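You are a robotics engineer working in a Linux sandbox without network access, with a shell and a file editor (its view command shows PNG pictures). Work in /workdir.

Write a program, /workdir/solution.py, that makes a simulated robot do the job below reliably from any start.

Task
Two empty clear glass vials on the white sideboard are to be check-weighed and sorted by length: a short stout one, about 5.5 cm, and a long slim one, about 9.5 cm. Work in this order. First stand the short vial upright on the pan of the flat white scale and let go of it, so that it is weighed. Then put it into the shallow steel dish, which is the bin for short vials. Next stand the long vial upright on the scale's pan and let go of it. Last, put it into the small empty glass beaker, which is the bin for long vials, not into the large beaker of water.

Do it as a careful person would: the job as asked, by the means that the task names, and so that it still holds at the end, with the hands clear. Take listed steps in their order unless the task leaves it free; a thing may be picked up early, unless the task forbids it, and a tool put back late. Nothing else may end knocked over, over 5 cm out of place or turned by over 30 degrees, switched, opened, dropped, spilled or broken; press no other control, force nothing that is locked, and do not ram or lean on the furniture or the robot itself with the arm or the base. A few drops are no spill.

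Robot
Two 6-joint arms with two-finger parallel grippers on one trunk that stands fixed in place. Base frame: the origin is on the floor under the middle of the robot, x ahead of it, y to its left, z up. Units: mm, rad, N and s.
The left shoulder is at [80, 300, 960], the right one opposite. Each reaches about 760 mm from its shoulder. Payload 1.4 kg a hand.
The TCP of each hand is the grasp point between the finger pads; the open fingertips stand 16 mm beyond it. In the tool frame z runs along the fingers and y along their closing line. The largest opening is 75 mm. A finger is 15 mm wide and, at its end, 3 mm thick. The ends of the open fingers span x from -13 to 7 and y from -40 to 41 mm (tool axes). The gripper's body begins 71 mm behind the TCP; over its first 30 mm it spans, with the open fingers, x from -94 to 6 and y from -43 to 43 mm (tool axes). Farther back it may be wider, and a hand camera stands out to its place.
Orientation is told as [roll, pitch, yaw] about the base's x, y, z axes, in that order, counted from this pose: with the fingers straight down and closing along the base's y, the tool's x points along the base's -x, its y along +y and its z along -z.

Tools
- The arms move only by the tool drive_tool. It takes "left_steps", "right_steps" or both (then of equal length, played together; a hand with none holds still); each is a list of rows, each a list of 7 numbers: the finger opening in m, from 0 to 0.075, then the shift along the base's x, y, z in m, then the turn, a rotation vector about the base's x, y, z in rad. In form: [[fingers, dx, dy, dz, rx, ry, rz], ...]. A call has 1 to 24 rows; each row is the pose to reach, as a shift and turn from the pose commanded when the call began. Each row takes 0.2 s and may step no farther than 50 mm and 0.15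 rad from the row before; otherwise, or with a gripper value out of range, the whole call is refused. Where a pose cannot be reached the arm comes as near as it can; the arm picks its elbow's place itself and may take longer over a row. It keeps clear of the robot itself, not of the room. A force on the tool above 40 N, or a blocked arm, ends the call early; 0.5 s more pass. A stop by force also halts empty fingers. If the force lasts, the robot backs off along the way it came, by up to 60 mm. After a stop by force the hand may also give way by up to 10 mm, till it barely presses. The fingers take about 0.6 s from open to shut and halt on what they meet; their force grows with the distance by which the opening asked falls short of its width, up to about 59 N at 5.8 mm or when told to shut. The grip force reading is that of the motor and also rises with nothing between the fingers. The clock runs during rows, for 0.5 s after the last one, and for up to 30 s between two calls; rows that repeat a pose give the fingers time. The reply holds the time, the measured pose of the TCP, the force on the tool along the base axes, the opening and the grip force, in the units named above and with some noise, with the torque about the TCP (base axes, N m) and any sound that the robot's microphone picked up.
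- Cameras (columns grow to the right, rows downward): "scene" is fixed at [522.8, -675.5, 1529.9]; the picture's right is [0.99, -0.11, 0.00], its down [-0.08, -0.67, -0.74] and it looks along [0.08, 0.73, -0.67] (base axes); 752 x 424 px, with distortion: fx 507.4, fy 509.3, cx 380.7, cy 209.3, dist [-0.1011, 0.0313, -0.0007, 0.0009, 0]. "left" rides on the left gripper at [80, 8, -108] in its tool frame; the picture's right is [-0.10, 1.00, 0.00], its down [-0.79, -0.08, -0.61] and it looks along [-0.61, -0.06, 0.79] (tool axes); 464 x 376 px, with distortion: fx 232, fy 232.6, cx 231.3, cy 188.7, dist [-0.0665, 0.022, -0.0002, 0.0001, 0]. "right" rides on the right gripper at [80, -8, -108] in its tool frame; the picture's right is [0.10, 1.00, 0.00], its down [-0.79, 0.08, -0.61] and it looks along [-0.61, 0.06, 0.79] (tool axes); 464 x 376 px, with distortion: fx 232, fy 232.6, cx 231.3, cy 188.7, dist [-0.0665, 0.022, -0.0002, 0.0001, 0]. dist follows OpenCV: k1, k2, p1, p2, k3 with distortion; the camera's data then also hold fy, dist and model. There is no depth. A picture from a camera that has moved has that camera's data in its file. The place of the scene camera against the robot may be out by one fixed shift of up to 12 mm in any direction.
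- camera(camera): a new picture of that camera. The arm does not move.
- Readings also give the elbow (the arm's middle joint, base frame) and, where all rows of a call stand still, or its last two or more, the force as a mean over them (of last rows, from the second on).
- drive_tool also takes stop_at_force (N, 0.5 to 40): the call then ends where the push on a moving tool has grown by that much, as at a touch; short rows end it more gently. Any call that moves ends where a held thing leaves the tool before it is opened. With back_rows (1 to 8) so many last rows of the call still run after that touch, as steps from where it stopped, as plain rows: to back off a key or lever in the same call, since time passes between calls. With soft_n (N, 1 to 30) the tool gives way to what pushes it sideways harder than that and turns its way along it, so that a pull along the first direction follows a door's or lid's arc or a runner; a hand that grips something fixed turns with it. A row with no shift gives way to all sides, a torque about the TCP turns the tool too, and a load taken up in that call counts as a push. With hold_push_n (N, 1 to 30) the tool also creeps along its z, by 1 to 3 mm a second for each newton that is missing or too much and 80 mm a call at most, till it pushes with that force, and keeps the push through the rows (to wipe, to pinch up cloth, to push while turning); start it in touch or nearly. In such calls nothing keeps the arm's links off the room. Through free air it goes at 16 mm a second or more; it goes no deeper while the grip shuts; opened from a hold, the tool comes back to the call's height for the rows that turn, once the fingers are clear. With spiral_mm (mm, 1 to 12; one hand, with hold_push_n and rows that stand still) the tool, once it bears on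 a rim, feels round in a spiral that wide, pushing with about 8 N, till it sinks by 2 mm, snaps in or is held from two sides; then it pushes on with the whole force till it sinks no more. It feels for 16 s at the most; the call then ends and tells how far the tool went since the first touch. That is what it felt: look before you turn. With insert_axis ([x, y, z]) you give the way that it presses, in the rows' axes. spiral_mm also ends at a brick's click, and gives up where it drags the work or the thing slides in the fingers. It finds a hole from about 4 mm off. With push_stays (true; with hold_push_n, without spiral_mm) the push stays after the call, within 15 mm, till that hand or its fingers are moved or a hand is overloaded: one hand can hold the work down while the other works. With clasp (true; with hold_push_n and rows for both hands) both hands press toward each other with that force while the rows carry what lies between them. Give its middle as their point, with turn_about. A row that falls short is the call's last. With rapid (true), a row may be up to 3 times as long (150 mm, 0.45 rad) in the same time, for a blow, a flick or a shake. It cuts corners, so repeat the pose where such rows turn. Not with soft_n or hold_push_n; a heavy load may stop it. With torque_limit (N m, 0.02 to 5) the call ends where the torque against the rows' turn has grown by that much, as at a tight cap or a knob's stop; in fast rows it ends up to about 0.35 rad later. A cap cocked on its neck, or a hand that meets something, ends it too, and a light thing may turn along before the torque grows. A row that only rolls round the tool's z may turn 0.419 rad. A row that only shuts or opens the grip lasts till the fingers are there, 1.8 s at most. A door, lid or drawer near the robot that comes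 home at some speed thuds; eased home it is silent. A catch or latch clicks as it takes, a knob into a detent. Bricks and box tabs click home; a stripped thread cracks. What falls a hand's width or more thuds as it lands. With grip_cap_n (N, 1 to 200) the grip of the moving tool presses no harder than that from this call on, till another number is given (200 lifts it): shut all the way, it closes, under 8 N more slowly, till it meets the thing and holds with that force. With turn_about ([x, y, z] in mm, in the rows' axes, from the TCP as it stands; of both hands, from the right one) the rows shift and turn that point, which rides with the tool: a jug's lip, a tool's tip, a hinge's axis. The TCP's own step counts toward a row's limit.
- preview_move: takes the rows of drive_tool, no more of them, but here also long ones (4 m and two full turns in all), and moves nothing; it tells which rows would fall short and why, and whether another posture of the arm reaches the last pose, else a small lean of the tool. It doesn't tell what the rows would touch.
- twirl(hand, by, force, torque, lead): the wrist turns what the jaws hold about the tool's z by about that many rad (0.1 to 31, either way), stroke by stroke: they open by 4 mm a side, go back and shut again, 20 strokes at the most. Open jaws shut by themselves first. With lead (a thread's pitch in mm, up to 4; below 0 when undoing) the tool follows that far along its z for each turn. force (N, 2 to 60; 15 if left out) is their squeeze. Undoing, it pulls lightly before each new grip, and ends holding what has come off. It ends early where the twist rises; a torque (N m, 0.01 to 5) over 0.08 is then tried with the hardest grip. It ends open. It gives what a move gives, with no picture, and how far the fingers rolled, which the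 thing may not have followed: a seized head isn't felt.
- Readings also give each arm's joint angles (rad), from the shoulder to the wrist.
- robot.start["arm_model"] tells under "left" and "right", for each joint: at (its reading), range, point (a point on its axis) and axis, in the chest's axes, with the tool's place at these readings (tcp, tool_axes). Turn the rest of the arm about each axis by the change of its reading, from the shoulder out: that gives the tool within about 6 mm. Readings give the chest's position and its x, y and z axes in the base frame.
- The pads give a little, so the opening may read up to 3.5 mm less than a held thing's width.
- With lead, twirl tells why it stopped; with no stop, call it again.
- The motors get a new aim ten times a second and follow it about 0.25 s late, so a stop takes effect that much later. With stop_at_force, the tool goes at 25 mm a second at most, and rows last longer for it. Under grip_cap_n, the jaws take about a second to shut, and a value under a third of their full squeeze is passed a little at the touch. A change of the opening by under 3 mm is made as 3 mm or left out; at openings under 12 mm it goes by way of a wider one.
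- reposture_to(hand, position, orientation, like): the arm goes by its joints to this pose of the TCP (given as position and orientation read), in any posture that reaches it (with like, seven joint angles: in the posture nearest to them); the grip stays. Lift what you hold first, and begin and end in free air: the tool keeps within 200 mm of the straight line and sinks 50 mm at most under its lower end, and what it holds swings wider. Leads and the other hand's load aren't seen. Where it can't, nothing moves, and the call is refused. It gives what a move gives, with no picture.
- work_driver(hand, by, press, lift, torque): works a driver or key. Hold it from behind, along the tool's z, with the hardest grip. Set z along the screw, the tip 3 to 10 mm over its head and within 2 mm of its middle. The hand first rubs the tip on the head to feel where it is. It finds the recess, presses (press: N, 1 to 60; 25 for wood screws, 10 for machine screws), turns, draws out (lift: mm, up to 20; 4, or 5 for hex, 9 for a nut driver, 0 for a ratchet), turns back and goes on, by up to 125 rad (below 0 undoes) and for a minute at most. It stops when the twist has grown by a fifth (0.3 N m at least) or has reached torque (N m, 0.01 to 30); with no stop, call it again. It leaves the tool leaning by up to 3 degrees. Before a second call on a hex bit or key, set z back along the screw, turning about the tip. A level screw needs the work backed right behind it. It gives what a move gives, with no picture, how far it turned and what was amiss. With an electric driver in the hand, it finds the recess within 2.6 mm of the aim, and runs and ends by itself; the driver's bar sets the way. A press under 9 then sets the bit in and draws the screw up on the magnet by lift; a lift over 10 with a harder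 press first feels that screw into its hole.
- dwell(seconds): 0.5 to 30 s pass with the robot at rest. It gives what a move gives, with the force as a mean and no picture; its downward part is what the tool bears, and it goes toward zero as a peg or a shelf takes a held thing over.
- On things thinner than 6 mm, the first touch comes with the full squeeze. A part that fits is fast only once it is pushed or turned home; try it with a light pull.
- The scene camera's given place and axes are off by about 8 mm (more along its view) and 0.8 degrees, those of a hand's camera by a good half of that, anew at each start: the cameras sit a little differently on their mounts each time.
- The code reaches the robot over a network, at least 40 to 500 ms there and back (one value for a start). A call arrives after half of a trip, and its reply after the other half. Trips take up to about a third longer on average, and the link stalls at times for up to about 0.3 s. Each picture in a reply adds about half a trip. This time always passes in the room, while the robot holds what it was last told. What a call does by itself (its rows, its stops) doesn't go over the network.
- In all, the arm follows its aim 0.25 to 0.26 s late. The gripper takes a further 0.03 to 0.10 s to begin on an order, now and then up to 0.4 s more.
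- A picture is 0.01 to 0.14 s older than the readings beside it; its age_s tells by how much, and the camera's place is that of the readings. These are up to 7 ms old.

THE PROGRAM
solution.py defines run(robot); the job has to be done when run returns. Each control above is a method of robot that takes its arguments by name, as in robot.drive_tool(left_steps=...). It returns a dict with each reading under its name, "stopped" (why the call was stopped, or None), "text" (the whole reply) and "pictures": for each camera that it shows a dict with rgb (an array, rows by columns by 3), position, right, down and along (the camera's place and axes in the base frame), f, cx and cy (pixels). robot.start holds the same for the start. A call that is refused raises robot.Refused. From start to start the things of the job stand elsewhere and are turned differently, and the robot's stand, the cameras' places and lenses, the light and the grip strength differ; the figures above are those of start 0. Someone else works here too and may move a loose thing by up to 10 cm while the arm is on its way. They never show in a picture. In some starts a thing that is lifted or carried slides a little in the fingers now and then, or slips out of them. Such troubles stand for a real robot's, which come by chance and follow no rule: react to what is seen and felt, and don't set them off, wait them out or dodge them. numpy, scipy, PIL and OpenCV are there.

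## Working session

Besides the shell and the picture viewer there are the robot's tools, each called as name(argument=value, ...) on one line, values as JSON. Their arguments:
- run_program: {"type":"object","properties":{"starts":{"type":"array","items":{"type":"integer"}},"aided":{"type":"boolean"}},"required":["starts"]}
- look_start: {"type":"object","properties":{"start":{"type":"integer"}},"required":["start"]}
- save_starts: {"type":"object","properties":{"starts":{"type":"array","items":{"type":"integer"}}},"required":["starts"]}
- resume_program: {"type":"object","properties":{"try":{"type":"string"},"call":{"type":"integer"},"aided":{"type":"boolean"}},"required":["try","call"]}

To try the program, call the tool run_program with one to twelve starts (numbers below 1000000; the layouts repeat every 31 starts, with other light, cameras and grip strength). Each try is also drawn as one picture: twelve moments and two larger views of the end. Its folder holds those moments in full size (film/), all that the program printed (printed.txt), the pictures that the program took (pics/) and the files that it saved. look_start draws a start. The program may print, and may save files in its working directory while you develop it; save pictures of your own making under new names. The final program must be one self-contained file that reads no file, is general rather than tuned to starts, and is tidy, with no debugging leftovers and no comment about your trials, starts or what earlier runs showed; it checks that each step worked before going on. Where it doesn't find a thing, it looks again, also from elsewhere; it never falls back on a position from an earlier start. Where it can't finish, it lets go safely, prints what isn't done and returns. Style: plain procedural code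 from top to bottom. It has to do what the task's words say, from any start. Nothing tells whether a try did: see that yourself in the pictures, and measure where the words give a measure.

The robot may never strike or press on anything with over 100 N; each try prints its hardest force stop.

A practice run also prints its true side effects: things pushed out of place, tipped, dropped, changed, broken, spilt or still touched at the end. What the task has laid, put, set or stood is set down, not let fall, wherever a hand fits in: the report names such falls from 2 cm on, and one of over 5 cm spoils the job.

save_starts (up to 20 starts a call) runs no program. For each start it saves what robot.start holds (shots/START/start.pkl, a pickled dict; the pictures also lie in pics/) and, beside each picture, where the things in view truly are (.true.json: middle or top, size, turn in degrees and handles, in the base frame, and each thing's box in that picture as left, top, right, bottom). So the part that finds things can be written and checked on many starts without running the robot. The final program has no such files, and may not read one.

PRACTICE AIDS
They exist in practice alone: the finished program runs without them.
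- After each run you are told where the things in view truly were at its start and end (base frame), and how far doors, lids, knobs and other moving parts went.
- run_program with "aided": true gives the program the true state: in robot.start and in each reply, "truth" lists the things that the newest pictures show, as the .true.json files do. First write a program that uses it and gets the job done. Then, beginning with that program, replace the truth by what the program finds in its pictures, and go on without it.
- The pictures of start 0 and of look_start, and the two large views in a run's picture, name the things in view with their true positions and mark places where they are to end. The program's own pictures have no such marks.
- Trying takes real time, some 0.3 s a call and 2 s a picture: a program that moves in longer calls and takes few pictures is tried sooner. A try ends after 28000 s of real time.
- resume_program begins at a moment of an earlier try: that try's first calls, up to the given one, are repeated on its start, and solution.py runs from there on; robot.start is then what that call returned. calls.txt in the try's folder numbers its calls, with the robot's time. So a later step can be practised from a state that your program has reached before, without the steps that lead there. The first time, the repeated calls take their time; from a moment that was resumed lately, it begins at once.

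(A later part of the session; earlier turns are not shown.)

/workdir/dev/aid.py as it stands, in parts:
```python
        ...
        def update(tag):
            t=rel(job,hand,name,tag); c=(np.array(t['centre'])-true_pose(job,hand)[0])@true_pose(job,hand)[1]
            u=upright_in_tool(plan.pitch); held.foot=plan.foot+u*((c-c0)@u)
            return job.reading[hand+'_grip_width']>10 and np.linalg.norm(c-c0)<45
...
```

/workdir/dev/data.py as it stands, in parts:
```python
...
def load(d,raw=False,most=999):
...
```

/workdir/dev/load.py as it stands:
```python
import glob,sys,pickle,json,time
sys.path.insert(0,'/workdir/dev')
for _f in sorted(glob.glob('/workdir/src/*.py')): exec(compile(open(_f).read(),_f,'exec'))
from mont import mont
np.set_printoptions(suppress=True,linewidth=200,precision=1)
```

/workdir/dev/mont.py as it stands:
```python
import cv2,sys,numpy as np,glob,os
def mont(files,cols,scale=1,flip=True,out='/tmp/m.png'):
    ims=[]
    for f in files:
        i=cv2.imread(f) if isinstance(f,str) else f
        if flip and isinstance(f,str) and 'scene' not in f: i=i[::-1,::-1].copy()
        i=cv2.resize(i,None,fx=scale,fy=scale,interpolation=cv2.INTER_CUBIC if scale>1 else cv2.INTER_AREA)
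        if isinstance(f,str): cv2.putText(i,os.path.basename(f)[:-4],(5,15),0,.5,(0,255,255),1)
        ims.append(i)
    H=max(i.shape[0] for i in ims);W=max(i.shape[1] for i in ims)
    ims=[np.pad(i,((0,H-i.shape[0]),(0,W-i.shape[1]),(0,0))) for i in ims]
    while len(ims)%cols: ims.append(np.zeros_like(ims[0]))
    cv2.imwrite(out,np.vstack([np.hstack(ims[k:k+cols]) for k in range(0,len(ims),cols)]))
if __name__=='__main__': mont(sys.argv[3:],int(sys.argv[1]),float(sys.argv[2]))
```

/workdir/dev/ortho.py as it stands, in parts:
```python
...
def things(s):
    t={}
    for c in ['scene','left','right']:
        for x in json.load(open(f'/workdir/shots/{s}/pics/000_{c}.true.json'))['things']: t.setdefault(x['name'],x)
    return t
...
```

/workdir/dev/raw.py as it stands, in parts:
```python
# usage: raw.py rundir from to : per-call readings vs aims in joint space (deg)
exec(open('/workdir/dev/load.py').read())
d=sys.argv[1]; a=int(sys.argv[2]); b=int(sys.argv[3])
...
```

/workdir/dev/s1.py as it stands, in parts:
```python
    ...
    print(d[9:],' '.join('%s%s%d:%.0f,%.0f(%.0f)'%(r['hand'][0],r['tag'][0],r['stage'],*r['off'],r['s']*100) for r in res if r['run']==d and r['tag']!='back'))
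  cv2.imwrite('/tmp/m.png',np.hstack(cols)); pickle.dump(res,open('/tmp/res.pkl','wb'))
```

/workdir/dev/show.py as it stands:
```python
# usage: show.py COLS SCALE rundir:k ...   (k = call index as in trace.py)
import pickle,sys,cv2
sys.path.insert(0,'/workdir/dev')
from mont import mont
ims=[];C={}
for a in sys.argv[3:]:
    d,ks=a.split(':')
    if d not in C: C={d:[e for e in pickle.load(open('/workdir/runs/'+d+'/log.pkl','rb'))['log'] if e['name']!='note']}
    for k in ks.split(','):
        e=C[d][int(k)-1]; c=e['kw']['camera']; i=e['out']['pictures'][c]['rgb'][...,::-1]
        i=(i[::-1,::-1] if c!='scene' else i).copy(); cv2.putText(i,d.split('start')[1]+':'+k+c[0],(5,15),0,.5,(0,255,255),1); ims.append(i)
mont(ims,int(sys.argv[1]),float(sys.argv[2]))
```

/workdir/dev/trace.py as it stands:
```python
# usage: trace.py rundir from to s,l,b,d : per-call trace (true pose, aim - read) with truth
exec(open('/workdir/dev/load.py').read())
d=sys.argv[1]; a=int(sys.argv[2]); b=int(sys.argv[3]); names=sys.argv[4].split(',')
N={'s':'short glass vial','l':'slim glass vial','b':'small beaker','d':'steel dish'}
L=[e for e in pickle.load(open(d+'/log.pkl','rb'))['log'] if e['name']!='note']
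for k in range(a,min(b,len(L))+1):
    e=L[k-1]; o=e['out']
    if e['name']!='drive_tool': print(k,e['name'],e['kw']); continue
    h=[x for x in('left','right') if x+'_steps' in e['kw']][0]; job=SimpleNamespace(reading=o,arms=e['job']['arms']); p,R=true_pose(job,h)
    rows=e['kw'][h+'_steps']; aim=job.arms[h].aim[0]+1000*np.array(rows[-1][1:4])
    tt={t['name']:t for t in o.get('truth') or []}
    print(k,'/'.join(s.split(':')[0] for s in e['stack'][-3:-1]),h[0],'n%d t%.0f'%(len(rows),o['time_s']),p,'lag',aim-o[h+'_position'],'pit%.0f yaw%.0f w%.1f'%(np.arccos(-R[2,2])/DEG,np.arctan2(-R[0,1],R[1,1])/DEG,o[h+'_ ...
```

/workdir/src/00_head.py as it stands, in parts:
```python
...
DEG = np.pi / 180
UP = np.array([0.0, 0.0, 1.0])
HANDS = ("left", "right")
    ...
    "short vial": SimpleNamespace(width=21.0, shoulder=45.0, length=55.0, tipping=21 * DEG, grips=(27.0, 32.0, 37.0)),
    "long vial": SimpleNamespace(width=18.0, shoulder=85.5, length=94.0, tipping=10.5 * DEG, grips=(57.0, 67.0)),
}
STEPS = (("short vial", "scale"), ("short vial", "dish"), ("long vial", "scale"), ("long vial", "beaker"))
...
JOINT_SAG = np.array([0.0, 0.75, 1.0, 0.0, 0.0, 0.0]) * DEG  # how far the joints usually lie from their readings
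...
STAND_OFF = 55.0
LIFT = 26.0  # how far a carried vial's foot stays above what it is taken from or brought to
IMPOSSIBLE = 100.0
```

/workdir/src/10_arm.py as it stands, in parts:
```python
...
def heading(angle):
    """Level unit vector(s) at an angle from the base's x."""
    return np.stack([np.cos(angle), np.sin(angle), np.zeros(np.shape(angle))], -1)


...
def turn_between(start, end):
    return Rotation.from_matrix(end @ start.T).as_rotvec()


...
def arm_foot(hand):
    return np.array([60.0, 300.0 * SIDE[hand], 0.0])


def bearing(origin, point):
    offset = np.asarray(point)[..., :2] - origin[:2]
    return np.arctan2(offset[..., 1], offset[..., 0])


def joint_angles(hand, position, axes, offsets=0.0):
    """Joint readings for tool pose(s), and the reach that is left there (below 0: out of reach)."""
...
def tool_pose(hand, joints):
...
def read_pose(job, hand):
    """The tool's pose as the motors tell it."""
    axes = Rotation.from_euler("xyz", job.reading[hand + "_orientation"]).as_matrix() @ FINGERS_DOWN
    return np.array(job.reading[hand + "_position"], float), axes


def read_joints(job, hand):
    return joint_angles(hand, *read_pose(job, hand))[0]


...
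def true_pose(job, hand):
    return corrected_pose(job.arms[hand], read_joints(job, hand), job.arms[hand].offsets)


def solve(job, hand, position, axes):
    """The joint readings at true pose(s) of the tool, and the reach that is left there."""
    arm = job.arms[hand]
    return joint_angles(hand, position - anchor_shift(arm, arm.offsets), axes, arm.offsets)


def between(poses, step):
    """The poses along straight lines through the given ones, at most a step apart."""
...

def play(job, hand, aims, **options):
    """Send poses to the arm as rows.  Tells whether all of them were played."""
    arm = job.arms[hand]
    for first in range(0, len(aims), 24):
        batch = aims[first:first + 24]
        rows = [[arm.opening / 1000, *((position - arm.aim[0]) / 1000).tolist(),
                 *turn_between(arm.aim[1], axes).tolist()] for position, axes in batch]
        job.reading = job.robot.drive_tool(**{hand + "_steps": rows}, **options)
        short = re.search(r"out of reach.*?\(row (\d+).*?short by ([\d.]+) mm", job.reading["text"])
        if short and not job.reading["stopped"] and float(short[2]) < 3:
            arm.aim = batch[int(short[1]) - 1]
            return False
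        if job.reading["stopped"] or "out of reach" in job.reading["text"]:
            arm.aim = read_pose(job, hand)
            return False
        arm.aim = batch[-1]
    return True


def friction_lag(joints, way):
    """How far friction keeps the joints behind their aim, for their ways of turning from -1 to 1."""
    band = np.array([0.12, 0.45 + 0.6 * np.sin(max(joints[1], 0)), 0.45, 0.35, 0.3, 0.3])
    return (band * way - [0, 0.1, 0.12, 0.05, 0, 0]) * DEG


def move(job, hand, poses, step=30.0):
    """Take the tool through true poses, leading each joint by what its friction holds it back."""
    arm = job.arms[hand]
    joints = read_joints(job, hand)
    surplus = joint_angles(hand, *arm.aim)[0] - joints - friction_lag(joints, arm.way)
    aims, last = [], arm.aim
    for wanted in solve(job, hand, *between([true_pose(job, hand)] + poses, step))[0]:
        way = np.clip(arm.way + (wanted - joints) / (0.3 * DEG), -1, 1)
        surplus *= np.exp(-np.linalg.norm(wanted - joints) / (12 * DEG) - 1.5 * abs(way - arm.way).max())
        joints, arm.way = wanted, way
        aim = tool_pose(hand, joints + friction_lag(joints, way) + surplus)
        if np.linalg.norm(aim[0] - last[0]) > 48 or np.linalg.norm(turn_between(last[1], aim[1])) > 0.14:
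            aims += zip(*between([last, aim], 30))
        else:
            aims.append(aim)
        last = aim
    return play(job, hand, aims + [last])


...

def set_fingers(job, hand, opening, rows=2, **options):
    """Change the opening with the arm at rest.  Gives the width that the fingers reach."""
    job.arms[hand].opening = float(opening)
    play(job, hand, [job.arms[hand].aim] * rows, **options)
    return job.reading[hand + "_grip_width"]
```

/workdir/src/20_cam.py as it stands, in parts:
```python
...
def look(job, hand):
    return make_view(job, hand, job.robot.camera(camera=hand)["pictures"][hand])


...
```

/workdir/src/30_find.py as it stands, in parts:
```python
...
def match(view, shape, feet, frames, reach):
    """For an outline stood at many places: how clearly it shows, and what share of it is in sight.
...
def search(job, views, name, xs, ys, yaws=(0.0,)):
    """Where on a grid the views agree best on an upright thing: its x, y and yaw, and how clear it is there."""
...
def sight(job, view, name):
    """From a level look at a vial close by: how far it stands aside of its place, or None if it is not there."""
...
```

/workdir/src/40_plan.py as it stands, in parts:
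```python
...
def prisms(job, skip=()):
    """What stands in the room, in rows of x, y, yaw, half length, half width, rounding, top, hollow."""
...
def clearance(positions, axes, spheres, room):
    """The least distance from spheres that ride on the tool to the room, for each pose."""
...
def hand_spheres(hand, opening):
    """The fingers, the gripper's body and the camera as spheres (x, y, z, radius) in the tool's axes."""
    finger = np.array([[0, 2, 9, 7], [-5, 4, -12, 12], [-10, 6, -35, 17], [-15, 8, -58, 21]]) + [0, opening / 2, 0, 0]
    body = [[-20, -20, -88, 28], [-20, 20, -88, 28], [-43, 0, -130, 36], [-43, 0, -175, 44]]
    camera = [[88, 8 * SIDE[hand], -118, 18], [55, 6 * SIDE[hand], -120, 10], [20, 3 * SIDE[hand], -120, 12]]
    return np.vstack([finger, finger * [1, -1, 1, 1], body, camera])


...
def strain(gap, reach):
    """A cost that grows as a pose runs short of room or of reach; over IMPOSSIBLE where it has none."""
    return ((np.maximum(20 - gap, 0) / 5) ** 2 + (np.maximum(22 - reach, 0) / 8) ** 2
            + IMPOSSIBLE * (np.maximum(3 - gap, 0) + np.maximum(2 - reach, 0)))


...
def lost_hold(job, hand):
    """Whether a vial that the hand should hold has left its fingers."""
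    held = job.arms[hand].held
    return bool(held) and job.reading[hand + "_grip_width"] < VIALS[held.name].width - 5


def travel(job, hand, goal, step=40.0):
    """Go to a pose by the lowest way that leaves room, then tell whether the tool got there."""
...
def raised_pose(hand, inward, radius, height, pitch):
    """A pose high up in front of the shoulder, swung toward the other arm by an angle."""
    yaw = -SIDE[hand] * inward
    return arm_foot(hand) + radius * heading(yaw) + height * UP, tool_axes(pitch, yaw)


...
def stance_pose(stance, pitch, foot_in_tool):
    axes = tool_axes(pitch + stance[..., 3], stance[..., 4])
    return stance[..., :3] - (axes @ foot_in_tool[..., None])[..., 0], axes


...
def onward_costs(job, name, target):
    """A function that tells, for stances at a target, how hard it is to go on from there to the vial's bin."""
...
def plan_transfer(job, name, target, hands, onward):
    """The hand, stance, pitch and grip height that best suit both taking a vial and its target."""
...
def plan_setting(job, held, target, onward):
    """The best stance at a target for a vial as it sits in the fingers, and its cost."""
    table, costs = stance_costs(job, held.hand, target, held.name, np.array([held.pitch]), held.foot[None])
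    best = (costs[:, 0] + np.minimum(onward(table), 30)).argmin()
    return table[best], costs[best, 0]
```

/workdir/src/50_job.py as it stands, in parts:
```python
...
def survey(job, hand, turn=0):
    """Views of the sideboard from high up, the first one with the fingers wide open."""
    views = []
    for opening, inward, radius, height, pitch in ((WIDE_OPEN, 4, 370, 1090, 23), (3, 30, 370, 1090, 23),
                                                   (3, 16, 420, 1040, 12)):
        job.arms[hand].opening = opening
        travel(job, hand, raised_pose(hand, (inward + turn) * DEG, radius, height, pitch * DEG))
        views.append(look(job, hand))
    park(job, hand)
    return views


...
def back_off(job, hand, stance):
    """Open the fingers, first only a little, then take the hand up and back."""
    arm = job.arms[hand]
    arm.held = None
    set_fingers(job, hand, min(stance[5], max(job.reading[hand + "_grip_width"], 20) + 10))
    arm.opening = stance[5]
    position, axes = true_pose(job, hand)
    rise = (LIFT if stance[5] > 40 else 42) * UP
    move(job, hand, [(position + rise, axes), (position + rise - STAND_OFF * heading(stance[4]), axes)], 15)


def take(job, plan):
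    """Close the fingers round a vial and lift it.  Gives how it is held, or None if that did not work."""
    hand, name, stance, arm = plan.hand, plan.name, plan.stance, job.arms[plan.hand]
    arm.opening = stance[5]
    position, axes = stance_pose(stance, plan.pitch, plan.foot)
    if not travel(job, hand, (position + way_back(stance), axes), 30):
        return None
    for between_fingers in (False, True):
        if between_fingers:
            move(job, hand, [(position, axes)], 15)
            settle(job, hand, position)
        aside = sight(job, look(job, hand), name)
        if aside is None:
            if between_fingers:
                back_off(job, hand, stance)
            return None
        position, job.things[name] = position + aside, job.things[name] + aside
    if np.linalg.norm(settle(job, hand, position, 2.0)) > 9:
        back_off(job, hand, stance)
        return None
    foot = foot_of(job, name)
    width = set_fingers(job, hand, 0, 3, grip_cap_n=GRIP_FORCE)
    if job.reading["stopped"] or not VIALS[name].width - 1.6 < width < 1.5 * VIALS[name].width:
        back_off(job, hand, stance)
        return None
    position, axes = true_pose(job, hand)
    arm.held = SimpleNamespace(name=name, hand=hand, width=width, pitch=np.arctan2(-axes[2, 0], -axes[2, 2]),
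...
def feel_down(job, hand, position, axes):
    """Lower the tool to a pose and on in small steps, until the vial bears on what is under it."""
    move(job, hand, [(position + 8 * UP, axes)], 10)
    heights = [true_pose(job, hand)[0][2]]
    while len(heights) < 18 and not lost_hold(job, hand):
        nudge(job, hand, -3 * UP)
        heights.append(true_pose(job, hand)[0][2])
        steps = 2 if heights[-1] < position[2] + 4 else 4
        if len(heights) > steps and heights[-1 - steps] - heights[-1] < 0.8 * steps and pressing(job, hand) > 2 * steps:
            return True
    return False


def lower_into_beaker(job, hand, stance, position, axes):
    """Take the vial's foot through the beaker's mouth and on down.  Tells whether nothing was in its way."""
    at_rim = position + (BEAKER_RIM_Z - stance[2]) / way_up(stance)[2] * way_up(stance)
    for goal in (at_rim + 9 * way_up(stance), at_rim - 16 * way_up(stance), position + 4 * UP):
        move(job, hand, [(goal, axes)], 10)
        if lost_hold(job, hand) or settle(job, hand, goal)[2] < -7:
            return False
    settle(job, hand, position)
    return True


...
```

```bash
cd /workdir; python3 - <<'E'
exec(open('/workdir/dev/load.py').read())
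np.set_printoptions(precision=2)
W,H=420,250
img=np.full((H*2,W*3,3),255,np.uint8)
for s,col in ((8,(0,0,255)),(12,(0,150,0)),(14,(255,0,0))):
    O=pickle.load(open('runs/010_start%d/sys.pkl'%s,'rb'))
    for r,name in enumerate(('mid','far')):
        for j in (1,2,3):
            S=[o for o in O if o[0]==name+' stair%d'%j]; q0=S[-1][1][j]
            pts=np.array([[(o[1][j]-q0)/DEG,(o[2][j]-q0)/DEG] for o in S])
            c=np.array([W*(j-.5),H*(r+.5)]); P=(c+pts*[70,-42]).astype(np.int32)
            cv2.line(img,tuple((c+[-2.6*70,2.6*42]).astype(int)),tuple((c+[2.6*70,-2.6*42]).astype(int)),(180,180,180))
            cv2.polylines(img,[P],False,col,1,cv2.LINE_AA); [cv2.circle(img,tuple(p),2,col,-1) for p in P]
            cv2.putText(img,name+' j%d'%j,(W*(j-1)+5,H*r+15),0,.5,(0,0,0))
    print('start',s)
    line=''
    for o in O:
        if 'stair' in o[0]: continue
        if 'dwell' not in o[0]: line+='\n'+o[0].ljust(11)
        line+=str(((o[1]-o[2])/DEG)[1:4].round(1))
    print(line[1:])
cv2.imwrite('/tmp/m.png',img)
E
```

```text
start 8
mid arrive [ 0.7 -0.5  0.2][ 0.6 -0.4  0.2][ 0.6 -0.4  0.2][ 0.6 -0.4  0.2]
mid step1  [-1.1  0.3 -0.6][-1.2  0.4 -0.8][-1.2  0.4 -0.8]
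mid step1  [ 1.2 -0.8  1. ][ 1.2 -0.8  1. ][ 1.2 -0.8  1. ]
mid step3  [-1.   0.5 -0.8][-1.1  0.6 -0.8][-1.1  0.6 -0.8]
mid step3  [ 0.9 -0.8  0.4][ 0.9 -0.9  0.6][ 0.9 -0.9  0.6]
mid step8  [-1.1  0.6 -0.8][-1.1  0.6 -0.8][-1.   0.5 -0.8]
mid step8  [ 0.9 -0.7  0.5][ 0.9 -0.6  0.5][ 0.8 -0.6  0.5]
far arrive [ 0.7 -0.4  0. ][ 0.8 -0.6  0.2][ 0.8 -0.6  0.2][ 0.8 -0.7  0.3]
far step1  [-1.9  1.8 -1.9][-2.   1.7 -1.6][-2.   1.6 -1.6]
far step1  [ 1.3 -0.7  1. ][ 1.2 -0.7  0.5][ 1.3 -1.   0.8]
far step3  [-1.6  1.3 -1.4][-1.3  0.8 -1.1][-1.3  0.7 -1. ]
far step3  [ 0.5 -0.4  0.2][ 0.5 -0.2  0.1][ 0.4 -0.1 -0. ]
far step8  [-1.2  0.6 -0.8][-1.4  0.8 -1. ][-1.4  0.8 -1. ]
far step8  [0.3 0.4 0. ][ 0.3  0.6 -0. ][ 0.3  0.6 -0. ]
start 12
mid arrive [ 0.6 -0.2 -0.2][ 0.7 -0.4  0.1][ 0.6 -0.4  0. ][ 0.6 -0.4  0. ]
mid step1  [-1.2  0.2  0.1][-1.3  0.3 -0. ][-1.3  0.3 -0. ]
mid step1  [ 0.9 -0.2  0.2][ 0.7 -0.1  0. ][ 0.7 -0.1  0. ]
mid step3  [-1.   0.5 -0.5][-1.   0.5 -0.5][-1.   0.5 -0.5]
mid step3  [ 0.6 -0.6  0.6][ 0.7 -0.6  0.6][ 0.6 -0.6  0.5]
mid step8  [-0.9  0.3 -0.5][-0.9  0.3 -0.5][-0.9  0.3 -0.5]
mid step8  [ 0.8 -0.9  0.6][ 0.8 -0.7  0.5][ 0.8 -0.6  0.5]
far arrive [ 1.3 -1.8  0.3][ 1.3 -1.6  0.2][ 1.3 -1.6  0.2][ 1.2 -1.6  0.2]
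far step1  [-1.9  1.1 -1.1][-2.   1.3 -1.2][-1.9  1.2 -1.1]
far step1  [ 0.2  1.5 -0.8][ 0.2  1.5 -0.8][ 0.2  1.5 -0.8]
far step3  [-1.4  0.6 -0.8][-1.4  0.6 -0.8][-1.4  0.6 -0.8]
far step3  [ 1.3 -1.   0.7][ 1.3 -0.9  0.6][ 1.3 -0.9  0.6]
far step8  [-1.2  0.7 -0.7][-1.2  0.6 -0.6][-1.1  0.5 -0.6]
far step8  [ 0.6 -0.1  0.2][ 0.5  0.2 -0.1][ 0.5  0.1 -0. ]
start 14
mid arrive [ 0.8 -0.6 -0. ][ 0.8 -0.5 -0.1][ 0.8 -0.5 -0.1][ 0.8 -0.7  0.2]
mid step1  [-1.1  0.5 -0.7][-1.1  0.4 -0.6][-1.1  0.4 -0.6]
mid step1  [ 1.1 -0.7  0.6][ 1.1 -0.7  0.5][ 1.1 -0.7  0.6]
mid step3  [-1.   0.3 -0.7][-1.   0.3 -0.7][-1.   0.2 -0.6]
mid step3  [ 0.8 -0.8  0.7][ 0.9 -0.9  0.9][ 0.9 -0.9  0.8]
mid step8  [-1.   0.5 -0.6][-1.   0.5 -0.5][-1.   0.5 -0.5]
mid step8  [ 0.7 -0.6  0.5][ 0.8 -0.7  0.7][ 0.8 -0.7  0.6]
far arrive [ 0.6  0.  -0.2][ 0.6  0.1 -0.2][ 0.5  0.2 -0.3][ 0.5  0.1 -0.2]
far step1  [-1.  -0.4 -0.2][-1.  -1.  -0.1][-1.  -0.9 -0.2]
far step1  [ 0.8  0.8 -0. ][0.9 1.  0. ][ 0.7  1.3 -0.3]
far step3  [-1.2  0.2 -0.4][-1.2  0.1 -0.4][-1.2  0.1 -0.4]
far step3  [ 0.7 -0.3  0. ][ 0.8 -0.5  0.1][ 0.8 -0.5  0.1]
far step8  [-1.2  0.9 -0.8][-1.2  0.8 -0.7][-1.2  0.8 -0.7]
far step8  [ 0.8 -0.7  0.2][ 0.7 -0.5  0.1][ 0.7 -0.5  0.1]
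```

View /tmp/m.png

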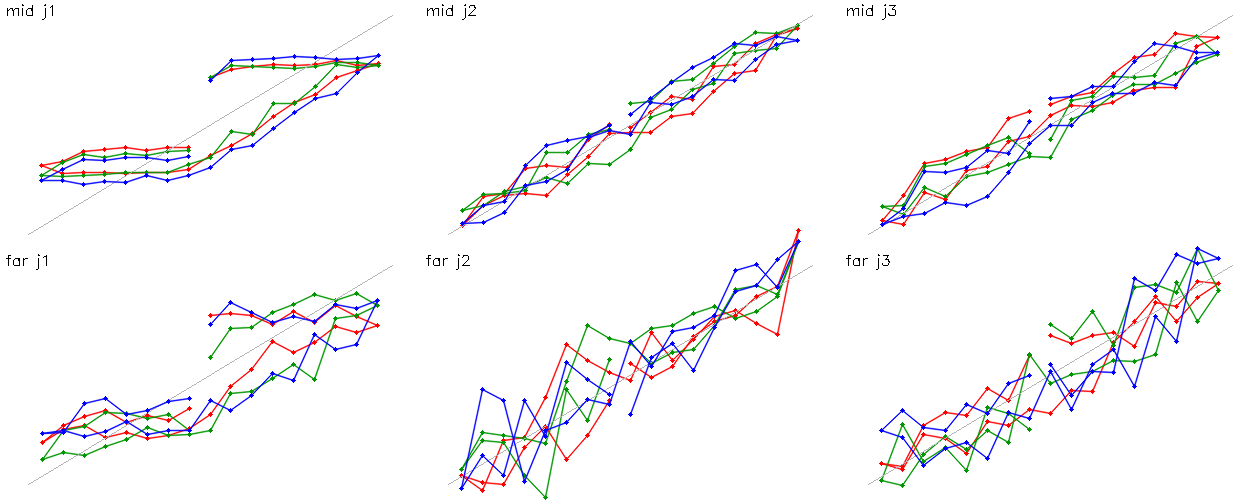

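```bash
cd /workdir; python3 - <<'E'
exec(open('/workdir/dev/load.py').read())
np.set_printoptions(precision=2)
O=pickle.load(open('runs/010_start14/sys.pkl','rb'))
S=[o for o in O if o[0]=='far stair2']
for o in S[:20]:
    p,R=tool_pose('left',o[2]); pa,Ra=tool_pose('left',o[1])
    print((o[1]/DEG)[1:4],(o[2]/DEG)[1:4],(o[3]/DEG)[[1,3,4]],(pa-p).round(1),'%.2f'%((o[1]-o[2])[1:4].sum()/DEG))
E
```

```text
[62.  34.7 13. ] [63.14 34.53 13.4 ] [63.31 34.21 13.58] [ 0.4  0.6 14. ] -1.37
[62.  34.4 13. ] [62.8  34.88 12.93] [62.91 34.61 13.12] [ 0.7  0.9 13.4] -1.21
[62.  34.1 13. ] [62.17 35.3  12.41] [62.28 34.89 12.72] [0.6 0.  9.5] -0.77
[62.  33.8 13. ] [62.67 33.54 13.37] [62.8  33.17 13.58] [-0.3 -0.6  7.4] -0.78
[62.  33.5 13. ] [62.26 34.4  12.64] [62.4  34.09 12.78] [ 0.4 -0.2  9.1] -0.80
[62.  33.2 13. ] [62.75 32.61 13.53] [62.8  32.49 13.69] [0.4 1.5 6.4] -0.70
[62.  32.9 13. ] [62.61 33.09 13.13] [62.68 32.89 13.18] [0.1 0.1 9.5] -0.94
[62.  32.6 13. ] [62.99 32.29 13.44] [63.08 32.09 13.58] [-0.4 -0.2 11.2] -1.12
[62.  32.9 13. ] [61.94 34.66 11.77] [62.22 34.09 12.2 ] [0.2 0.4 9. ] -0.48
[62.  33.2 13. ] [61.98 34.4  12.23] [62.22 33.8  12.61] [0.8 1.3 6.6] -0.41
[62.  33.5 13. ] [62.51 32.47 13.92] [62.68 31.91 14.32] [0.3 0.4 1.3] -0.40
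[62.  33.8 13. ] [62.17 33.68 13.16] [62.22 33.58 13.18] [-0.  -0.1  1.7] -0.21
[62.  34.1 13. ] [62.28 33.86 13.15] [62.4  33.52 13.41] [-0.1  0.3  2.1] -0.20
[62.  34.4 13. ] [62.05 34.43 12.82] [62.11 34.21 13.01] [-0.3  0.2  0.2] 0.10
[62.  34.7 13. ] [62.13 34.3  13.27] [62.4  33.69 13.58] [-0.2 -0.2 -0.6] 0.00
[62. 35. 13.] [61.85 35.8  12.44] [61.99 35.41 12.72] [0.4 0.4 2.6] -0.10
[62.  35.3 13. ] [61.98 35.21 13.2 ] [62.11 34.89 13.41] [-0.1 -1.  -0.3] -0.09
[62.  35.6 13. ] [61.59 36.03 12.59] [61.82 35.58 12.89] [ 0.1  0.1 -3. ] 0.39
[62.  35.9 13. ] [61.67 36.12 12.99] [61.71 35.92 13.12] [ 0.5 -0.  -2.2] 0.11
[62.  36.2 13. ] [61.72 36.4  12.95] [61.88 35.81 13.41] [ 0.1 -0.7 -1.9] 0.13
```

```bash
cd /workdir; ls shots/0 shots/0/pics; python3 -c "
import json,glob
f=glob.glob('shots/0/pics/*scene*.true.json')[0]; d=json.load(open(f)); print(type(d)); 
for t in (d if isinstance(d,list) else d['things']): print({k:v for k,v in t.items() if k in ('name','centre','yaw')})
" | head -20
```

```text
shots/0:
pics
start.pkl

shots/0/pics:
000_left.json
000_left.png
000_left.true.json
000_right.json
000_right.png
000_right.true.json
000_scene.json
000_scene.png
000_scene.true.json
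<class 'dict'>
{'name': 'short glass vial', 'centre': [497.0, 131.0, 827.0], 'yaw': -144.0}
{'name': 'kitchen scale pan', 'yaw': -90.0}
{'name': 'return dish', 'yaw': -173.0}
{'name': 'slim glass vial', 'centre': [538.0, -237.0, 847.0], 'yaw': -39.0}
{'name': 'small beaker', 'centre': [790.0, -280.0, 836.0], 'yaw': -175.0}
{'name': 'cleaner start button', 'centre': [577.0, 350.0, 839.0]}
{'name': 'kitchen scale tare button', 'centre': [544.0, -175.0, 819.0]}
{'name': 'cleaner lid', 'centre': [646.0, 350.0, 918.0]}
{'name': 'ultrasonic cleaner', 'centre': [650.0, 350.0, 857.0], 'yaw': -90.0}
{'name': 'steel dish', 'centre': [620.0, 125.0, 811.0], 'yaw': -173.0}
{'name': 'kitchen scale', 'centre': [630.0, -120.0, 809.0], 'yaw': -90.0}
{'name': 'citrus stock bottle', 'centre': [680.0, -440.0, 862.0], 'yaw': -90.0}
{'name': 'stock bottle cap', 'centre': [680.0, -440.0, 918.0], 'yaw': -90.0}
{'name': 'large beaker', 'centre': [600.0, 540.0, 862.0], 'yaw': -90.0}
{'name': 'amber stock bottle', 'centre': [680.0, -540.0, 862.0], 'yaw': -90.0}
{'name': 'stock bottle cap', 'centre': [680.0, -540.0, 918.0], 'yaw': -90.0}
```

```bash
cd /workdir; cat > dev/plans.py <<'E'
# plan all four steps on the true layouts; print hand, pitch, grip, reach and gap at each end
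exec(open('/workdir/dev/load.py').read())
def truth_job(n):
    T={}
    for c in ('left','right','scene'):
        d=json.load(open('/workdir/shots/%d/pics/000_%s.true.json'%(n,c))); T.update({t['name']:t for t in d['things']})
    st=pickle.load(open('/workdir/shots/%d/start.pkl'%n,'rb'))
    job=SimpleNamespace(reading=st,arms={},things={})
    for h in HANDS: job.arms[h]=SimpleNamespace(hand=h,first_joints=read_joints(job,h),offsets=JOINT_SAG,mount=np.zeros(3),opening=75,held=None)
    s=np.array(T['kitchen scale']['centre'][:2]); job.front=s[0]-160
    job.things={'scale':np.r_[s,0],'cleaner':np.r_[s+[20,470],0],'bottle':np.r_[s+[50,-320],0],'second bottle':np.r_[s+[50,-420],0],'large beaker':np.r_[s+[-30,660],0]}
    for k,t in (('dish','steel dish'),('beaker','small beaker'),('short vial','short glass vial'),('long vial','slim glass vial')):
        job.things[k]=np.r_[T[t]['centre'][:2],T[t]['yaw']*DEG*(k=='dish')]
    return job
def info(job,hand,name,stance,pitch,foot,skip):
    p,R=stance_pose(stance,pitch,foot)
    return 'r%3d g%2d'%(solve(job,hand,p,R)[1],clearance(p,R,hand_spheres(hand,stance[5]),prisms(job,skip)))
if __name__=='__main__':
  for n in [int(a) for a in sys.argv[1:]] or range(31):
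    job=truth_job(n); line='%2d'%n
    for name,target in STEPS:
        onward=onward_costs(job,name,target); plan=plan_transfer(job,name,target,HANDS,onward)
        a=info(job,plan.hand,name,plan.stance,plan.pitch,plan.foot,[name]); del job.things[name]
        st,c=plan_setting(job,plan,target,onward)
        line+=' |%s p%d h%d %s>%s'%(plan.hand[0],round(plan.pitch/DEG),np.linalg.norm(plan.foot).round(),a,info(job,plan.hand,name,st,plan.pitch,plan.foot,[name,'beaker']))
        if target=='beaker': line+=' lean%d drop%d'%(st[3]/DEG,st[2]-803)
        if plan.cost>IMPOSSIBLE: line+=' IMPOSSIBLE'
        job.things[name]=np.r_[st[:2],0]
    print(line)
E
sed -i 's/(np.maximum(22 - reach, 0) \/ 8) \*\* 2/(np.maximum(32 - reach, 0) \/ 7) ** 2/' src/40_plan.py
sed -i 's/grips=(57.0, 67.0)/grips=(57.0, 70.0)/' src/00_head.py
time python3 dev/plans.py
```

```text
 0 |r p46 h32 r 62 g18>r 62 g16 |r p54 h37 r 88 g19>r 35 g16 |r p42 h57 r174 g23>r 58 g41 |r p70 h70 r149 g20>r 34 g11 lean4 drop9
 1 |r p54 h37 r 41 g16>r 42 g22 |l p58 h32 r 38 g18>r104 g19 |r p58 h57 r198 g45>r 37 g29 |r p66 h70 r 60 g21>r  7 g 6 lean12 drop15
 2 |l p54 h37 r 83 g 4>r 34 g17 |l p54 h37 r 34 g17>r150 g21 |r p50 h57 r170 g44>r 37 g42 |r p50 h70 r 34 g55>r114 g57 lean0 drop9
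 3 |r p46 h32 r140 g16>r 60 g16 |r p50 h32 r 75 g17>r 39 g18 |r p42 h57 r187 g33>r 41 g41 |r p46 h70 r 54 g54>r 91 g48 lean0 drop9
 4 |r p46 h32 r 84 g18>r 39 g16 |l p58 h32 r 33 g18>r182 g13 |r p46 h57 r196 g23>r 41 g41 |r p46 h70 r 38 g54>r146 g62 lean0 drop9
 5 |r p50 h37 r 28 g11>r 53 g22 |l p58 h32 r 33 g18>r174 g13 |r p46 h57 r121 g43>r 41 g41 |r p70 h70 r 93 g21>r 28 g11 lean4 drop9
 6 |l p58 h37 r134 g14>r 31 g16 |l p58 h32 r 29 g18>r165 g24 |r p58 h57 r124 g31>r 37 g29 |r p62 h70 r 48 g31>r  2 g13 lean12 drop12
 7 |r p46 h37 r 34 g14>r 62 g21 |r p50 h32 r 78 g17>r 38 g23 |r p42 h57 r181 g23>r 58 g41 |r p70 h70 r149 g20>r 34 g11 lean4 drop9
 8 |r p50 h37 r 28 g 9>r 53 g22 |l p58 h32 r 33 g18>r109 g18 |r p46 h57 r168 g43>r 41 g41 |r p58 h70 r 83 g38>r 50 g41 lean4 drop9
 9 |r p46 h37 r 64 g18>r 45 g21 |r p58 h32 r 65 g18>r 29 g18 |r p46 h57 r149 g43>r 41 g41 |r p66 h70 r105 g19>r 23 g14 lean8 drop12
10 |r p50 h32 r 27 g14>r 70 g17 |l p54 h37 r 37 g22>r133 g15 |r p46 h57 r172 g23>r 41 g41 |r p46 h70 r 38 g54>r 77 g36 lean0 drop9
11 |r p50 h32 r 53 g19>r 39 g17 |l p54 h37 r 34 g17>r108 g16 |r p50 h57 r177 g42>r 37 g42 |r p66 h70 r 88 g17>r 14 g14 lean8 drop12
12 |l p58 h32 r175 g20>r 29 g18 |l p58 h37 r 31 g16>r 82 g15 |r p58 h57 r187 g45>r 37 g29 |r p58 h70 r 35 g41>r117 g52 lean0 drop9
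13 |l p54 h32 r195 g19>r 38 g17 |l p54 h32 r 38 g17>r138 g15 |r p46 h57 r194 g23>r 41 g41 |r p46 h70 r 38 g54>r111 g68 lean0 drop9
14 |l p54 h32 r189 g18>r 38 g17 |l p54 h32 r 38 g17>r110 g16 |r p46 h57 r183 g43>r 41 g41 |r p46 h70 r 38 g54>r 77 g64 lean0 drop9
15 |r p50 h32 r 30 g19>r 41 g17 |l p58 h32 r 40 g17>r153 g24 |r p50 h57 r196 g40>r 37 g42 |r p58 h70 r 63 g37>r 63 g51 lean0 drop9
16 |l p54 h32 r169 g19>r 38 g17 |l p54 h32 r 38 g17>r106 g14 |r p46 h57 r198 g34>r 41 g41 |r p66 h70 r105 g19>r 24 g14 lean8 drop12
17 |r p50 h32 r116 g18>r 32 g17 |r p62 h37 r 68 g14>r 31 g17 |r p58 h57 r167 g45>r 39 g25 |r p62 h70 r 50 g28>r 39 g31 lean4 drop9
18 |r p46 h37 r 35 g17>r 36 g21 |l p62 h37 r 20 g14>r 67 g13 |r p50 h57 r 84 g44>r 43 g42 |r p66 h70 r 94 g25>r 22 g14 lean8 drop12
19 |r p46 h32 r 93 g18>r 55 g16 |l p54 h32 r 38 g17>r120 g13 |r p46 h57 r189 g29>r 41 g41 |r p62 h70 r 96 g27>r  4 g13 lean12 drop12
20 |r p46 h37 r 60 g19>r 45 g21 |r p58 h32 r 65 g18>r 33 g17 |r p46 h57 r198 g43>r 41 g41 |r p46 h70 r 38 g54>r104 g62 lean0 drop9
21 |l p54 h37 r103 g13>r 34 g17 |l p54 h37 r 34 g17>r129 g16 |r p50 h57 r156 g44>r 37 g42 |r p58 h70 r 63 g37>r 56 g51 lean0 drop9
22 |l p54 h37 r183 g13>r 37 g22 |l p54 h32 r 38 g17>r 91 g13 |r p46 h57 r199 g29>r 41 g41 |r p46 h70 r 38 g54>r140 g68 lean0 drop9
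23 |l p50 h32 r182 g19>r 39 g17 |l p50 h32 r 39 g17>r189 g16 |r p50 h57 r105 g24>r 37 g42 |r p62 h70 r 76 g27>r 26 g23 lean8 drop12
24 |r p46 h32 r 69 g18>r 62 g16 |r p50 h32 r 78 g17>r 34 g15 |r p42 h57 r143 g43>r 41 g41 |r p58 h70 r 99 g38>r 54 g51 lean0 drop9
25 |r p46 h32 r 79 g18>r 55 g16 |l p54 h32 r 38 g17>r116 g16 |r p46 h57 r181 g36>r 41 g41 |r p46 h70 r 38 g54>r 94 g45 lean0 drop9
26 |l p58 h32 r179 g20>r 33 g18 |l p58 h32 r 31 g18>r 37 g18 |r p58 h57 r176 g25>r 39 g25 |r p58 h70 r 37 g38>r148 g62 lean0 drop9
27 |l p50 h32 r146 g19>r 46 g17 |l p50 h32 r 46 g17>r102 g16 |l p50 h57 r 49 g38>r 41 g42 |r p58 h70 r 40 g37>r147 g43 lean0 drop9
28 |r p46 h32 r 70 g18>r 55 g16 |l p54 h32 r 38 g17>r129 g13 |r p46 h57 r113 g15>r 41 g41 |r p46 h70 r 38 g54>r121 g68 lean0 drop9
29 |r p46 h32 r 99 g16>r 46 g16 |r p50 h32 r 61 g17>r 34 g19 |r p46 h57 r155 g43>r 41 g41 |r p50 h70 r 54 g55>r 48 g23 lean4 drop9
30 |r p46 h32 r107 g18>r 73 g16 |l p58 h27 r 24 g13>r 25 g13 |r p42 h57 r176 g23>r 41 g41 |r p54 h70 r 85 g48>r 52 g51 lean4 drop9
real	2m59.250s
user	2m52.101s
sys	0m2.641s
```

```bash
cd /workdir; python3 - <<'E'
import pickle,re,glob,collections
C=collections.Counter()
for f in sorted(glob.glob('runs/00[4-9]*/log.pkl')):
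    P=pickle.load(open(f,'rb'))
    if not isinstance(P,dict) or 'log' not in P: continue
    for e in P['log']:
        if isinstance(e,dict) and 'out' in e and e['name']!='camera':
            for l in e['out']['text'].split('\n'):
                if l and not re.match(r'(time_s|left_|right_|chest|left joints|right joints)',l): C[re.sub(r'[\d.]+','#',l).replace('left hand','H').replace('right hand','H')+' || '+re.sub(r'[\d.]+','#',str(e['out']['stopped']))[:40]]+=1
for k,v in C.most_common(): print(v,k[:420])
E
```

```text
27 stops so far: #, the hardest at # N || None
20 H out of reach, approached as far as the arm can: row # (row #: joint # at its end (# is at the shoulder); short by # mm and # rad) || None
3 H out of reach, approached as far as the arm can: row # (row #: the arm can't take that pose from this posture; short by # mm and # rad) || None
3 H out of reach, approached as far as the arm can: row # (row #: the arm would meet the other arm; short by # mm and # rad) || None
2 stopped in row # (H): the held thing left the tool; the commanded pose is now the measured one || stopped in row # (right hand): the held 
2 stopped in row # (H): the held thing left the tool; the commanded pose is now the measured one || stopped in row # (left hand): the held t
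1 H out of reach, approached as far as the arm can: row # (row #: the arm is stretched; short by # mm and # rad) || None
1 stops so far: #, the hardest at # N || stopped in row # (left hand): the force 
1 stopped in row # (H): the force on the tool passed its limit at # N (the readings are from after the stop); the commanded pose is now the measured one || stopped in row # (left hand): the force 
1 heard: thud, thud || None
```

```bash
cd /workdir; python3 - <<'E'
import re
p='src/10_arm.py'; s=open(p).read()
a=s.index('def play('); b=s.index('def friction_lag(')
s=s[:a]+'''def play(job, hand, aims, **options):
    """Send poses to the arm as rows, and keep track of its aim.  Tells whether all of them were played."""
    arm = job.arms[hand]
    for first in range(0, len(aims), 24):
        batch = aims[first:first + 24]
        rows = [[arm.opening / 1000, *((position - arm.aim[0]) / 1000).tolist(),
                 *turn_between(arm.aim[1], axes).tolist()] for position, axes in batch]
        job.reading = job.robot.drive_tool(**{hand + "_steps": rows}, **options)
        short = re.search(r"out of reach.*?\\(row (\\d+).*?short by ([\\d.]+) mm", job.reading["text"])
        if job.reading["stopped"]:
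            arm.aim, arm.way = read_pose(job, hand), np.zeros(6)
        elif short and float(short[2]) < 1:
            arm.aim = batch[int(short[1]) - 1][0], read_pose(job, hand)[1]
        elif "out of reach" in job.reading["text"]:
            joints = read_joints(job, hand)
            arm.aim = tool_pose(hand, joints + friction_lag(joints, arm.way))
        else:
            arm.aim = batch[-1]
            continue
        return False
    return True


'''+s[b:]
a=s.index('def move('); b=s.index('def set_fingers(')
s=s[:a]+'''def paced(path, step):
    """A path of joint angles, split up so that no joint turns fast and the arm comes to rest gently."""
    rows = [path[0]]
    for start, end in zip(path, path[1:]):
        count = int(abs(end - start).max() / (step * DEG / 5)) + 1
        rows += list(np.linspace(start, end, count + 1)[1:])
    return rows[1:-1] + [rows[-2] + share * (rows[-1] - rows[-2]) for share in (0.55, 0.85, 1)]


def move(job, hand, poses, step=30.0):
    """Take the tool through true poses, leading each joint by what its friction holds it back."""
    arm = job.arms[hand]
    joints = read_joints(job, hand)
    surplus = joint_angles(hand, *arm.aim)[0] - joints - friction_lag(joints, arm.way)
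    aims, last = [], arm.aim
    path = solve(job, hand, *between([true_pose(job, hand)] + poses, step))[0]
    for wanted in paced([joints, *path], step):
        way = np.clip(arm.way + (wanted - joints) / (0.3 * DEG), -1, 1)
        surplus *= np.exp(-np.linalg.norm(wanted - joints) / (12 * DEG) - 1.5 * abs(way - arm.way).max())
        joints, arm.way = wanted, way
        aim = tool_pose(hand, joints + friction_lag(joints, way) + surplus)
        if np.linalg.norm(aim[0] - last[0]) > 48 or np.linalg.norm(turn_between(last[1], aim[1])) > 0.14:
            aims += zip(*between([last, aim], 30))
        else:
            aims.append(aim)
        last = aim
    return play(job, hand, aims + [last])


def nudge(job, hand, shift):
    """Shift the arm's aim a little, without a lead for friction."""
    position, axes = job.arms[hand].aim
    return play(job, hand, [(position + share * np.clip(shift, -9, 9), axes) for share in (0.6, 1, 1)])


def settle(job, hand, position):
    """Nudge the tool sideways and down onto a place that it has come near.  Gives the shift that remains.

    Friction makes small moves along the arm or upward erratic, so these are left out.
    """
    across = heading(bearing(arm_foot(hand), position) + np.pi / 2)
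    for _ in range(3):
        error = position - true_pose(job, hand)[0]
        if abs(error @ across) < 2 and error[2] > -3:
            break
        nudge(job, hand, (error @ across) * across + min(error[2], 0) * UP)
    return position - true_pose(job, hand)[0]


'''+s[b:]
open(p,'w').write(s)

p='src/50_job.py'; s=open(p).read()
s=s.replace('''    rise = (LIFT if stance[5] > 40 else 42) * UP
    move(job, hand, [(position + rise, axes), (position + rise - STAND_OFF * heading(stance[4]), axes)], 15)
''','''    above = position + (LIFT if stance[5] > 40 else 42) * UP
    for _ in range(3):
        if move(job, hand, [(above, axes), (above - STAND_OFF * heading(stance[4]), axes)], 15):
            break
''')
s=s.replace('''    for between_fingers in (False, True):
        if between_fingers:
            move(job, hand, [(position, axes)], 15)
            settle(job, hand, position)
        aside = sight(job, look(job, hand), name)
        if aside is None:
            if between_fingers:
                back_off(job, hand, stance)
            return None
        position, job.things[name] = position + aside, job.things[name] + aside
    if np.linalg.norm(settle(job, hand, position, 2.0)) > 9:
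''','''    for between_fingers in (False, True):
        aside = sight(job, look(job, hand), name)
        if aside is None:
            if between_fingers:
                back_off(job, hand, stance)
            return None
        position, job.things[name] = position + aside, job.things[name] + aside
        if np.linalg.norm(position - true_pose(job, hand)[0]) > 3:
            move(job, hand, [(position, axes)], 15)
    if np.linalg.norm(settle(job, hand, position)) > 9:
''')
a=s.index('    move(job, hand, [(position + 8 * UP, axes)], 10)'); b=s.index('def lower_into_beaker')
s=s[:a]+'''    move(job, hand, [(position + 7 * UP, axes)], 10)
    heights = [true_pose(job, hand)[0][2]]
    while len(heights) < 16 and not lost_hold(job, hand):
        nudge(job, hand, -3 * UP)
        heights.append(true_pose(job, hand)[0][2])
        steps = int(np.interp(heights[-1] - position[2], [-3, 9], [2, 4]))
        if len(heights) > steps and heights[-1 - steps] - heights[-1] < 0.6 * steps:
            return True
    return False


'''+s[b:]
s=s.replace('''        travel(job, hand, raised_pose(hand, (inward + turn) * DEG, radius, height, pitch * DEG))
''','''        poses = [raised_pose(hand, (inward + turn) * DEG, radius, height, (pitch + more) * DEG) for more in (0, 4, 8, 12)]
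        travel(job, hand, max(poses, key=lambda pose: min(solve(job, hand, *pose)[1], 12)))
''')
open(p,'w').write(s)
E
python3 - <<'E'
exec(open('/workdir/dev/load.py').read())
for t in (0,9,-9):
  print([round(joint_angles('right',*raised_pose('right',(16+t)*DEG,420,1040,p*DEG))[1],1) for p in (12,16,20,24)])
E
python3 dev/rep.py 2 runs/009_start1 runs/009_start6 runs/009_start2 runs/009_start12 | grep -E "==|(relocate|target_moved|find) .*(dish|beaker)" | grep -v large | cut -c1-90 | head -90
```

```text
[np.float64(-22.4), np.float64(12.0), np.float64(35.0), np.float64(49.7)]
[np.float64(-22.4), np.float64(12.0), np.float64(35.0), np.float64(49.7)]
[np.float64(-22.4), np.float64(12.0), np.float64(35.0), np.float64(49.7)]
== 009_start1 FAIL t0/0 449 calls NO:find reach reach reach reach reach reach NO:find r0/2
   18 find dish -> True 4s err [-2.8 -4. ] 4° score 0.32
   18 find beaker -> False   score 0.18
   36 find dish -> True 8s err [-3.7 -4. ] 4° score 0.33
   36 find beaker -> True  err [ 6.3 -3. ] score 0.45
   70 relocate dish -> True  err [-8.2  0.5] -0° score 0.52
   86 relocate dish -> True  err [15.8 48. ] -1° score 0.37
   88 relocate dish -> True  err [0.8 3.5] -1° score 0.37
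   90 relocate dish -> True  err [3.8 3.5] -1° score 0.38
   90 target_moved right dish -> True  
   95 relocate dish -> False  err [3.8 3.5] -1° score 0.30
   97 relocate dish -> True  err [2.3 0.5] -1° score 0.38
   97 target_moved right dish -> True  
   102 relocate dish -> False  err [2.3 0.5] -1° score 0.29
   104 relocate dish -> True  err [2.3 5. ] -1° score 0.40
   104 target_moved right dish -> True  
   109 relocate dish -> False  err [2.3 5. ] -1° score 0.30
   111 relocate dish -> True  err [0.8 3.5] -1° score 0.40
   111 target_moved right dish -> True  
   116 relocate dish -> False  err [0.8 3.5] -1° score 0.26
   118 relocate dish -> True  err [ 3.8 -1. ] -1° score 0.38
   118 target_moved right dish -> True  
   134 relocate dish -> True  err [-6.7 -1. ] -1° score 0.57
   151 relocate dish -> False  err [-6.7 -1. ] -1° score 0.32
   153 relocate dish -> True  err [-0.7  3.5] -1° score 0.44
   153 target_moved right dish -> True  
   158 relocate dish -> False  err [-0.7  3.5] -1° score 0.27
   160 relocate dish -> True  err [ 0.8 21.5] -1° score 0.44
   160 target_moved right dish -> True  
   165 relocate dish -> False  err [ 0.8 21.5] -1° score 0.25
   167 relocate dish -> True  err [ 2.3 20. ] -1° score 0.39
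   167 target_moved right dish -> True  
   172 relocate dish -> False  err [ 2.3 20. ] -1° score 0.27
   174 relocate dish -> True  err [ 2.3 20. ] -3° score 0.43
   174 target_moved right dish -> True  
   179 relocate dish -> False  err [ 2.3 20. ] -3° score 0.25
   181 relocate dish -> True  err [ 2.3 20. ] -1° score 0.46
   181 target_moved right dish -> True  
   212 relocate dish -> True  err [-7.2 -2.5] -1° score 0.51
   214 relocate dish -> True  err [-7.2 -2.5] -1° score 0.65
   230 relocate dish -> True  err [-7.2 -1. ] -1° score 0.56
   244 relocate dish -> False  err [-7.2 -1. ] -1° score 0.27
   246 relocate dish -> True  err [-0.2 20. ] -3° score 0.47
   248 relocate dish -> True  err [ 2.8 20. ] -1° score 0.41
   248 target_moved right dish -> True  
   253 relocate dish -> True  err [110.3  27. ] -88° score 0.38
   255 relocate dish -> True  err [ 2.8 -1. ] -2° score 0.35
   257 relocate dish -> True  err [-0.2  3.5] 2° score 0.35
   257 target_moved right dish -> True  
   262 relocate dish -> False  err [-0.2  3.5] 2° score 0.27
   264 relocate dish -> True  err [ 2.8 -1. ] -2° score 0.41
   264 target_moved right dish -> True  
   269 relocate dish -> False  err [ 2.8 -1. ] -2° score 0.30
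   271 relocate dish -> True  err [25.3 24. ] -3° score 0.51
   273 relocate dish -> True  err [20.8 19.5] -3° score 0.36
   273 target_moved right dish -> True  
   278 relocate dish -> False  err [20.8 19.5] -3° score 0.21
   280 relocate dish -> True  err [20.8 19.5] -3° score 0.45
   280 target_moved right dish -> True  
   297 relocate dish -> True  err [-7.2 -1.5] -0° score 0.55
   299 relocate dish -> True  err [-4.2 -1.5] -0° score 0.60
   312 relocate dish -> False  err [-4.2 -1.5] -0° score 0.22
   314 relocate dish -> True  err [ 0.3 -1.5] -2° score 0.37
   314 target_moved right dish -> True  
   319 relocate dish -> False  err [ 0.3 -1.5] -2° score 0.24
   321 relocate dish -> True  err [0.3 3. ] -0° score 0.40
   321 target_moved right dish -> True  
   326 relocate dish -> False  err [0.3 3. ] -0° score 0.30
   328 relocate dish -> True  err [ 0.3 22.5] -1° score 0.46
   328 target_moved right dish -> True  
   333 relocate dish -> False  err [ 0.3 22.5] -1° score 0.26
   335 relocate dish -> True  err [ 1.8 19.5] -1° score 0.41
   335 target_moved right dish -> True  
   340 relocate dish -> False  err [ 1.8 19.5] -1° score 0.27
   342 relocate dish -> True  err [ 1.8 21. ] -3° score 0.44
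   342 target_moved right dish -> True  
   366 relocate dish -> True  err [-7.7 -1.5] -1° score 0.52
   368 relocate dish -> True  err [-7.7 -3. ] -1° score 0.54
   382 relocate dish -> False  err [-7.7 -3. ] -1° score 0.19
   384 relocate dish -> True  err [ 2.3 22. ] -1° score 0.40
   386 relocate dish -> True  err [ 2.3 19. ] -1° score 0.39
   386 target_moved right dish -> True  
   391 relocate dish -> False  err [ 2.3 19. ] -1° score 0.26
   393 relocate dish -> True  err [ 0.8 20.5] -1° score 0.42
   393 target_moved right dish -> True  
   398 relocate dish -> False  err [ 0.8 20.5] -1° score 0.27
   400 relocate dish -> True  err [ 0.8 19. ] -1° score 0.40
   400 target_moved right dish -> True  
   405 relocate dish -> False  err [ 0.8 19. ] -1° score 0.29
   407 relocate dish -> True  err [-0.7 -2. ] 2° score 0.42
```

```bash
cd /workdir; sed -i 's/(3, 16, 420, 1040, 12)/(3, 16, 420, 1040, 16)/' src/50_job.py; python3 dev/show.py 3 1.0 009_start1:70,85,88,160,252,271
```

```text
(no output)
```

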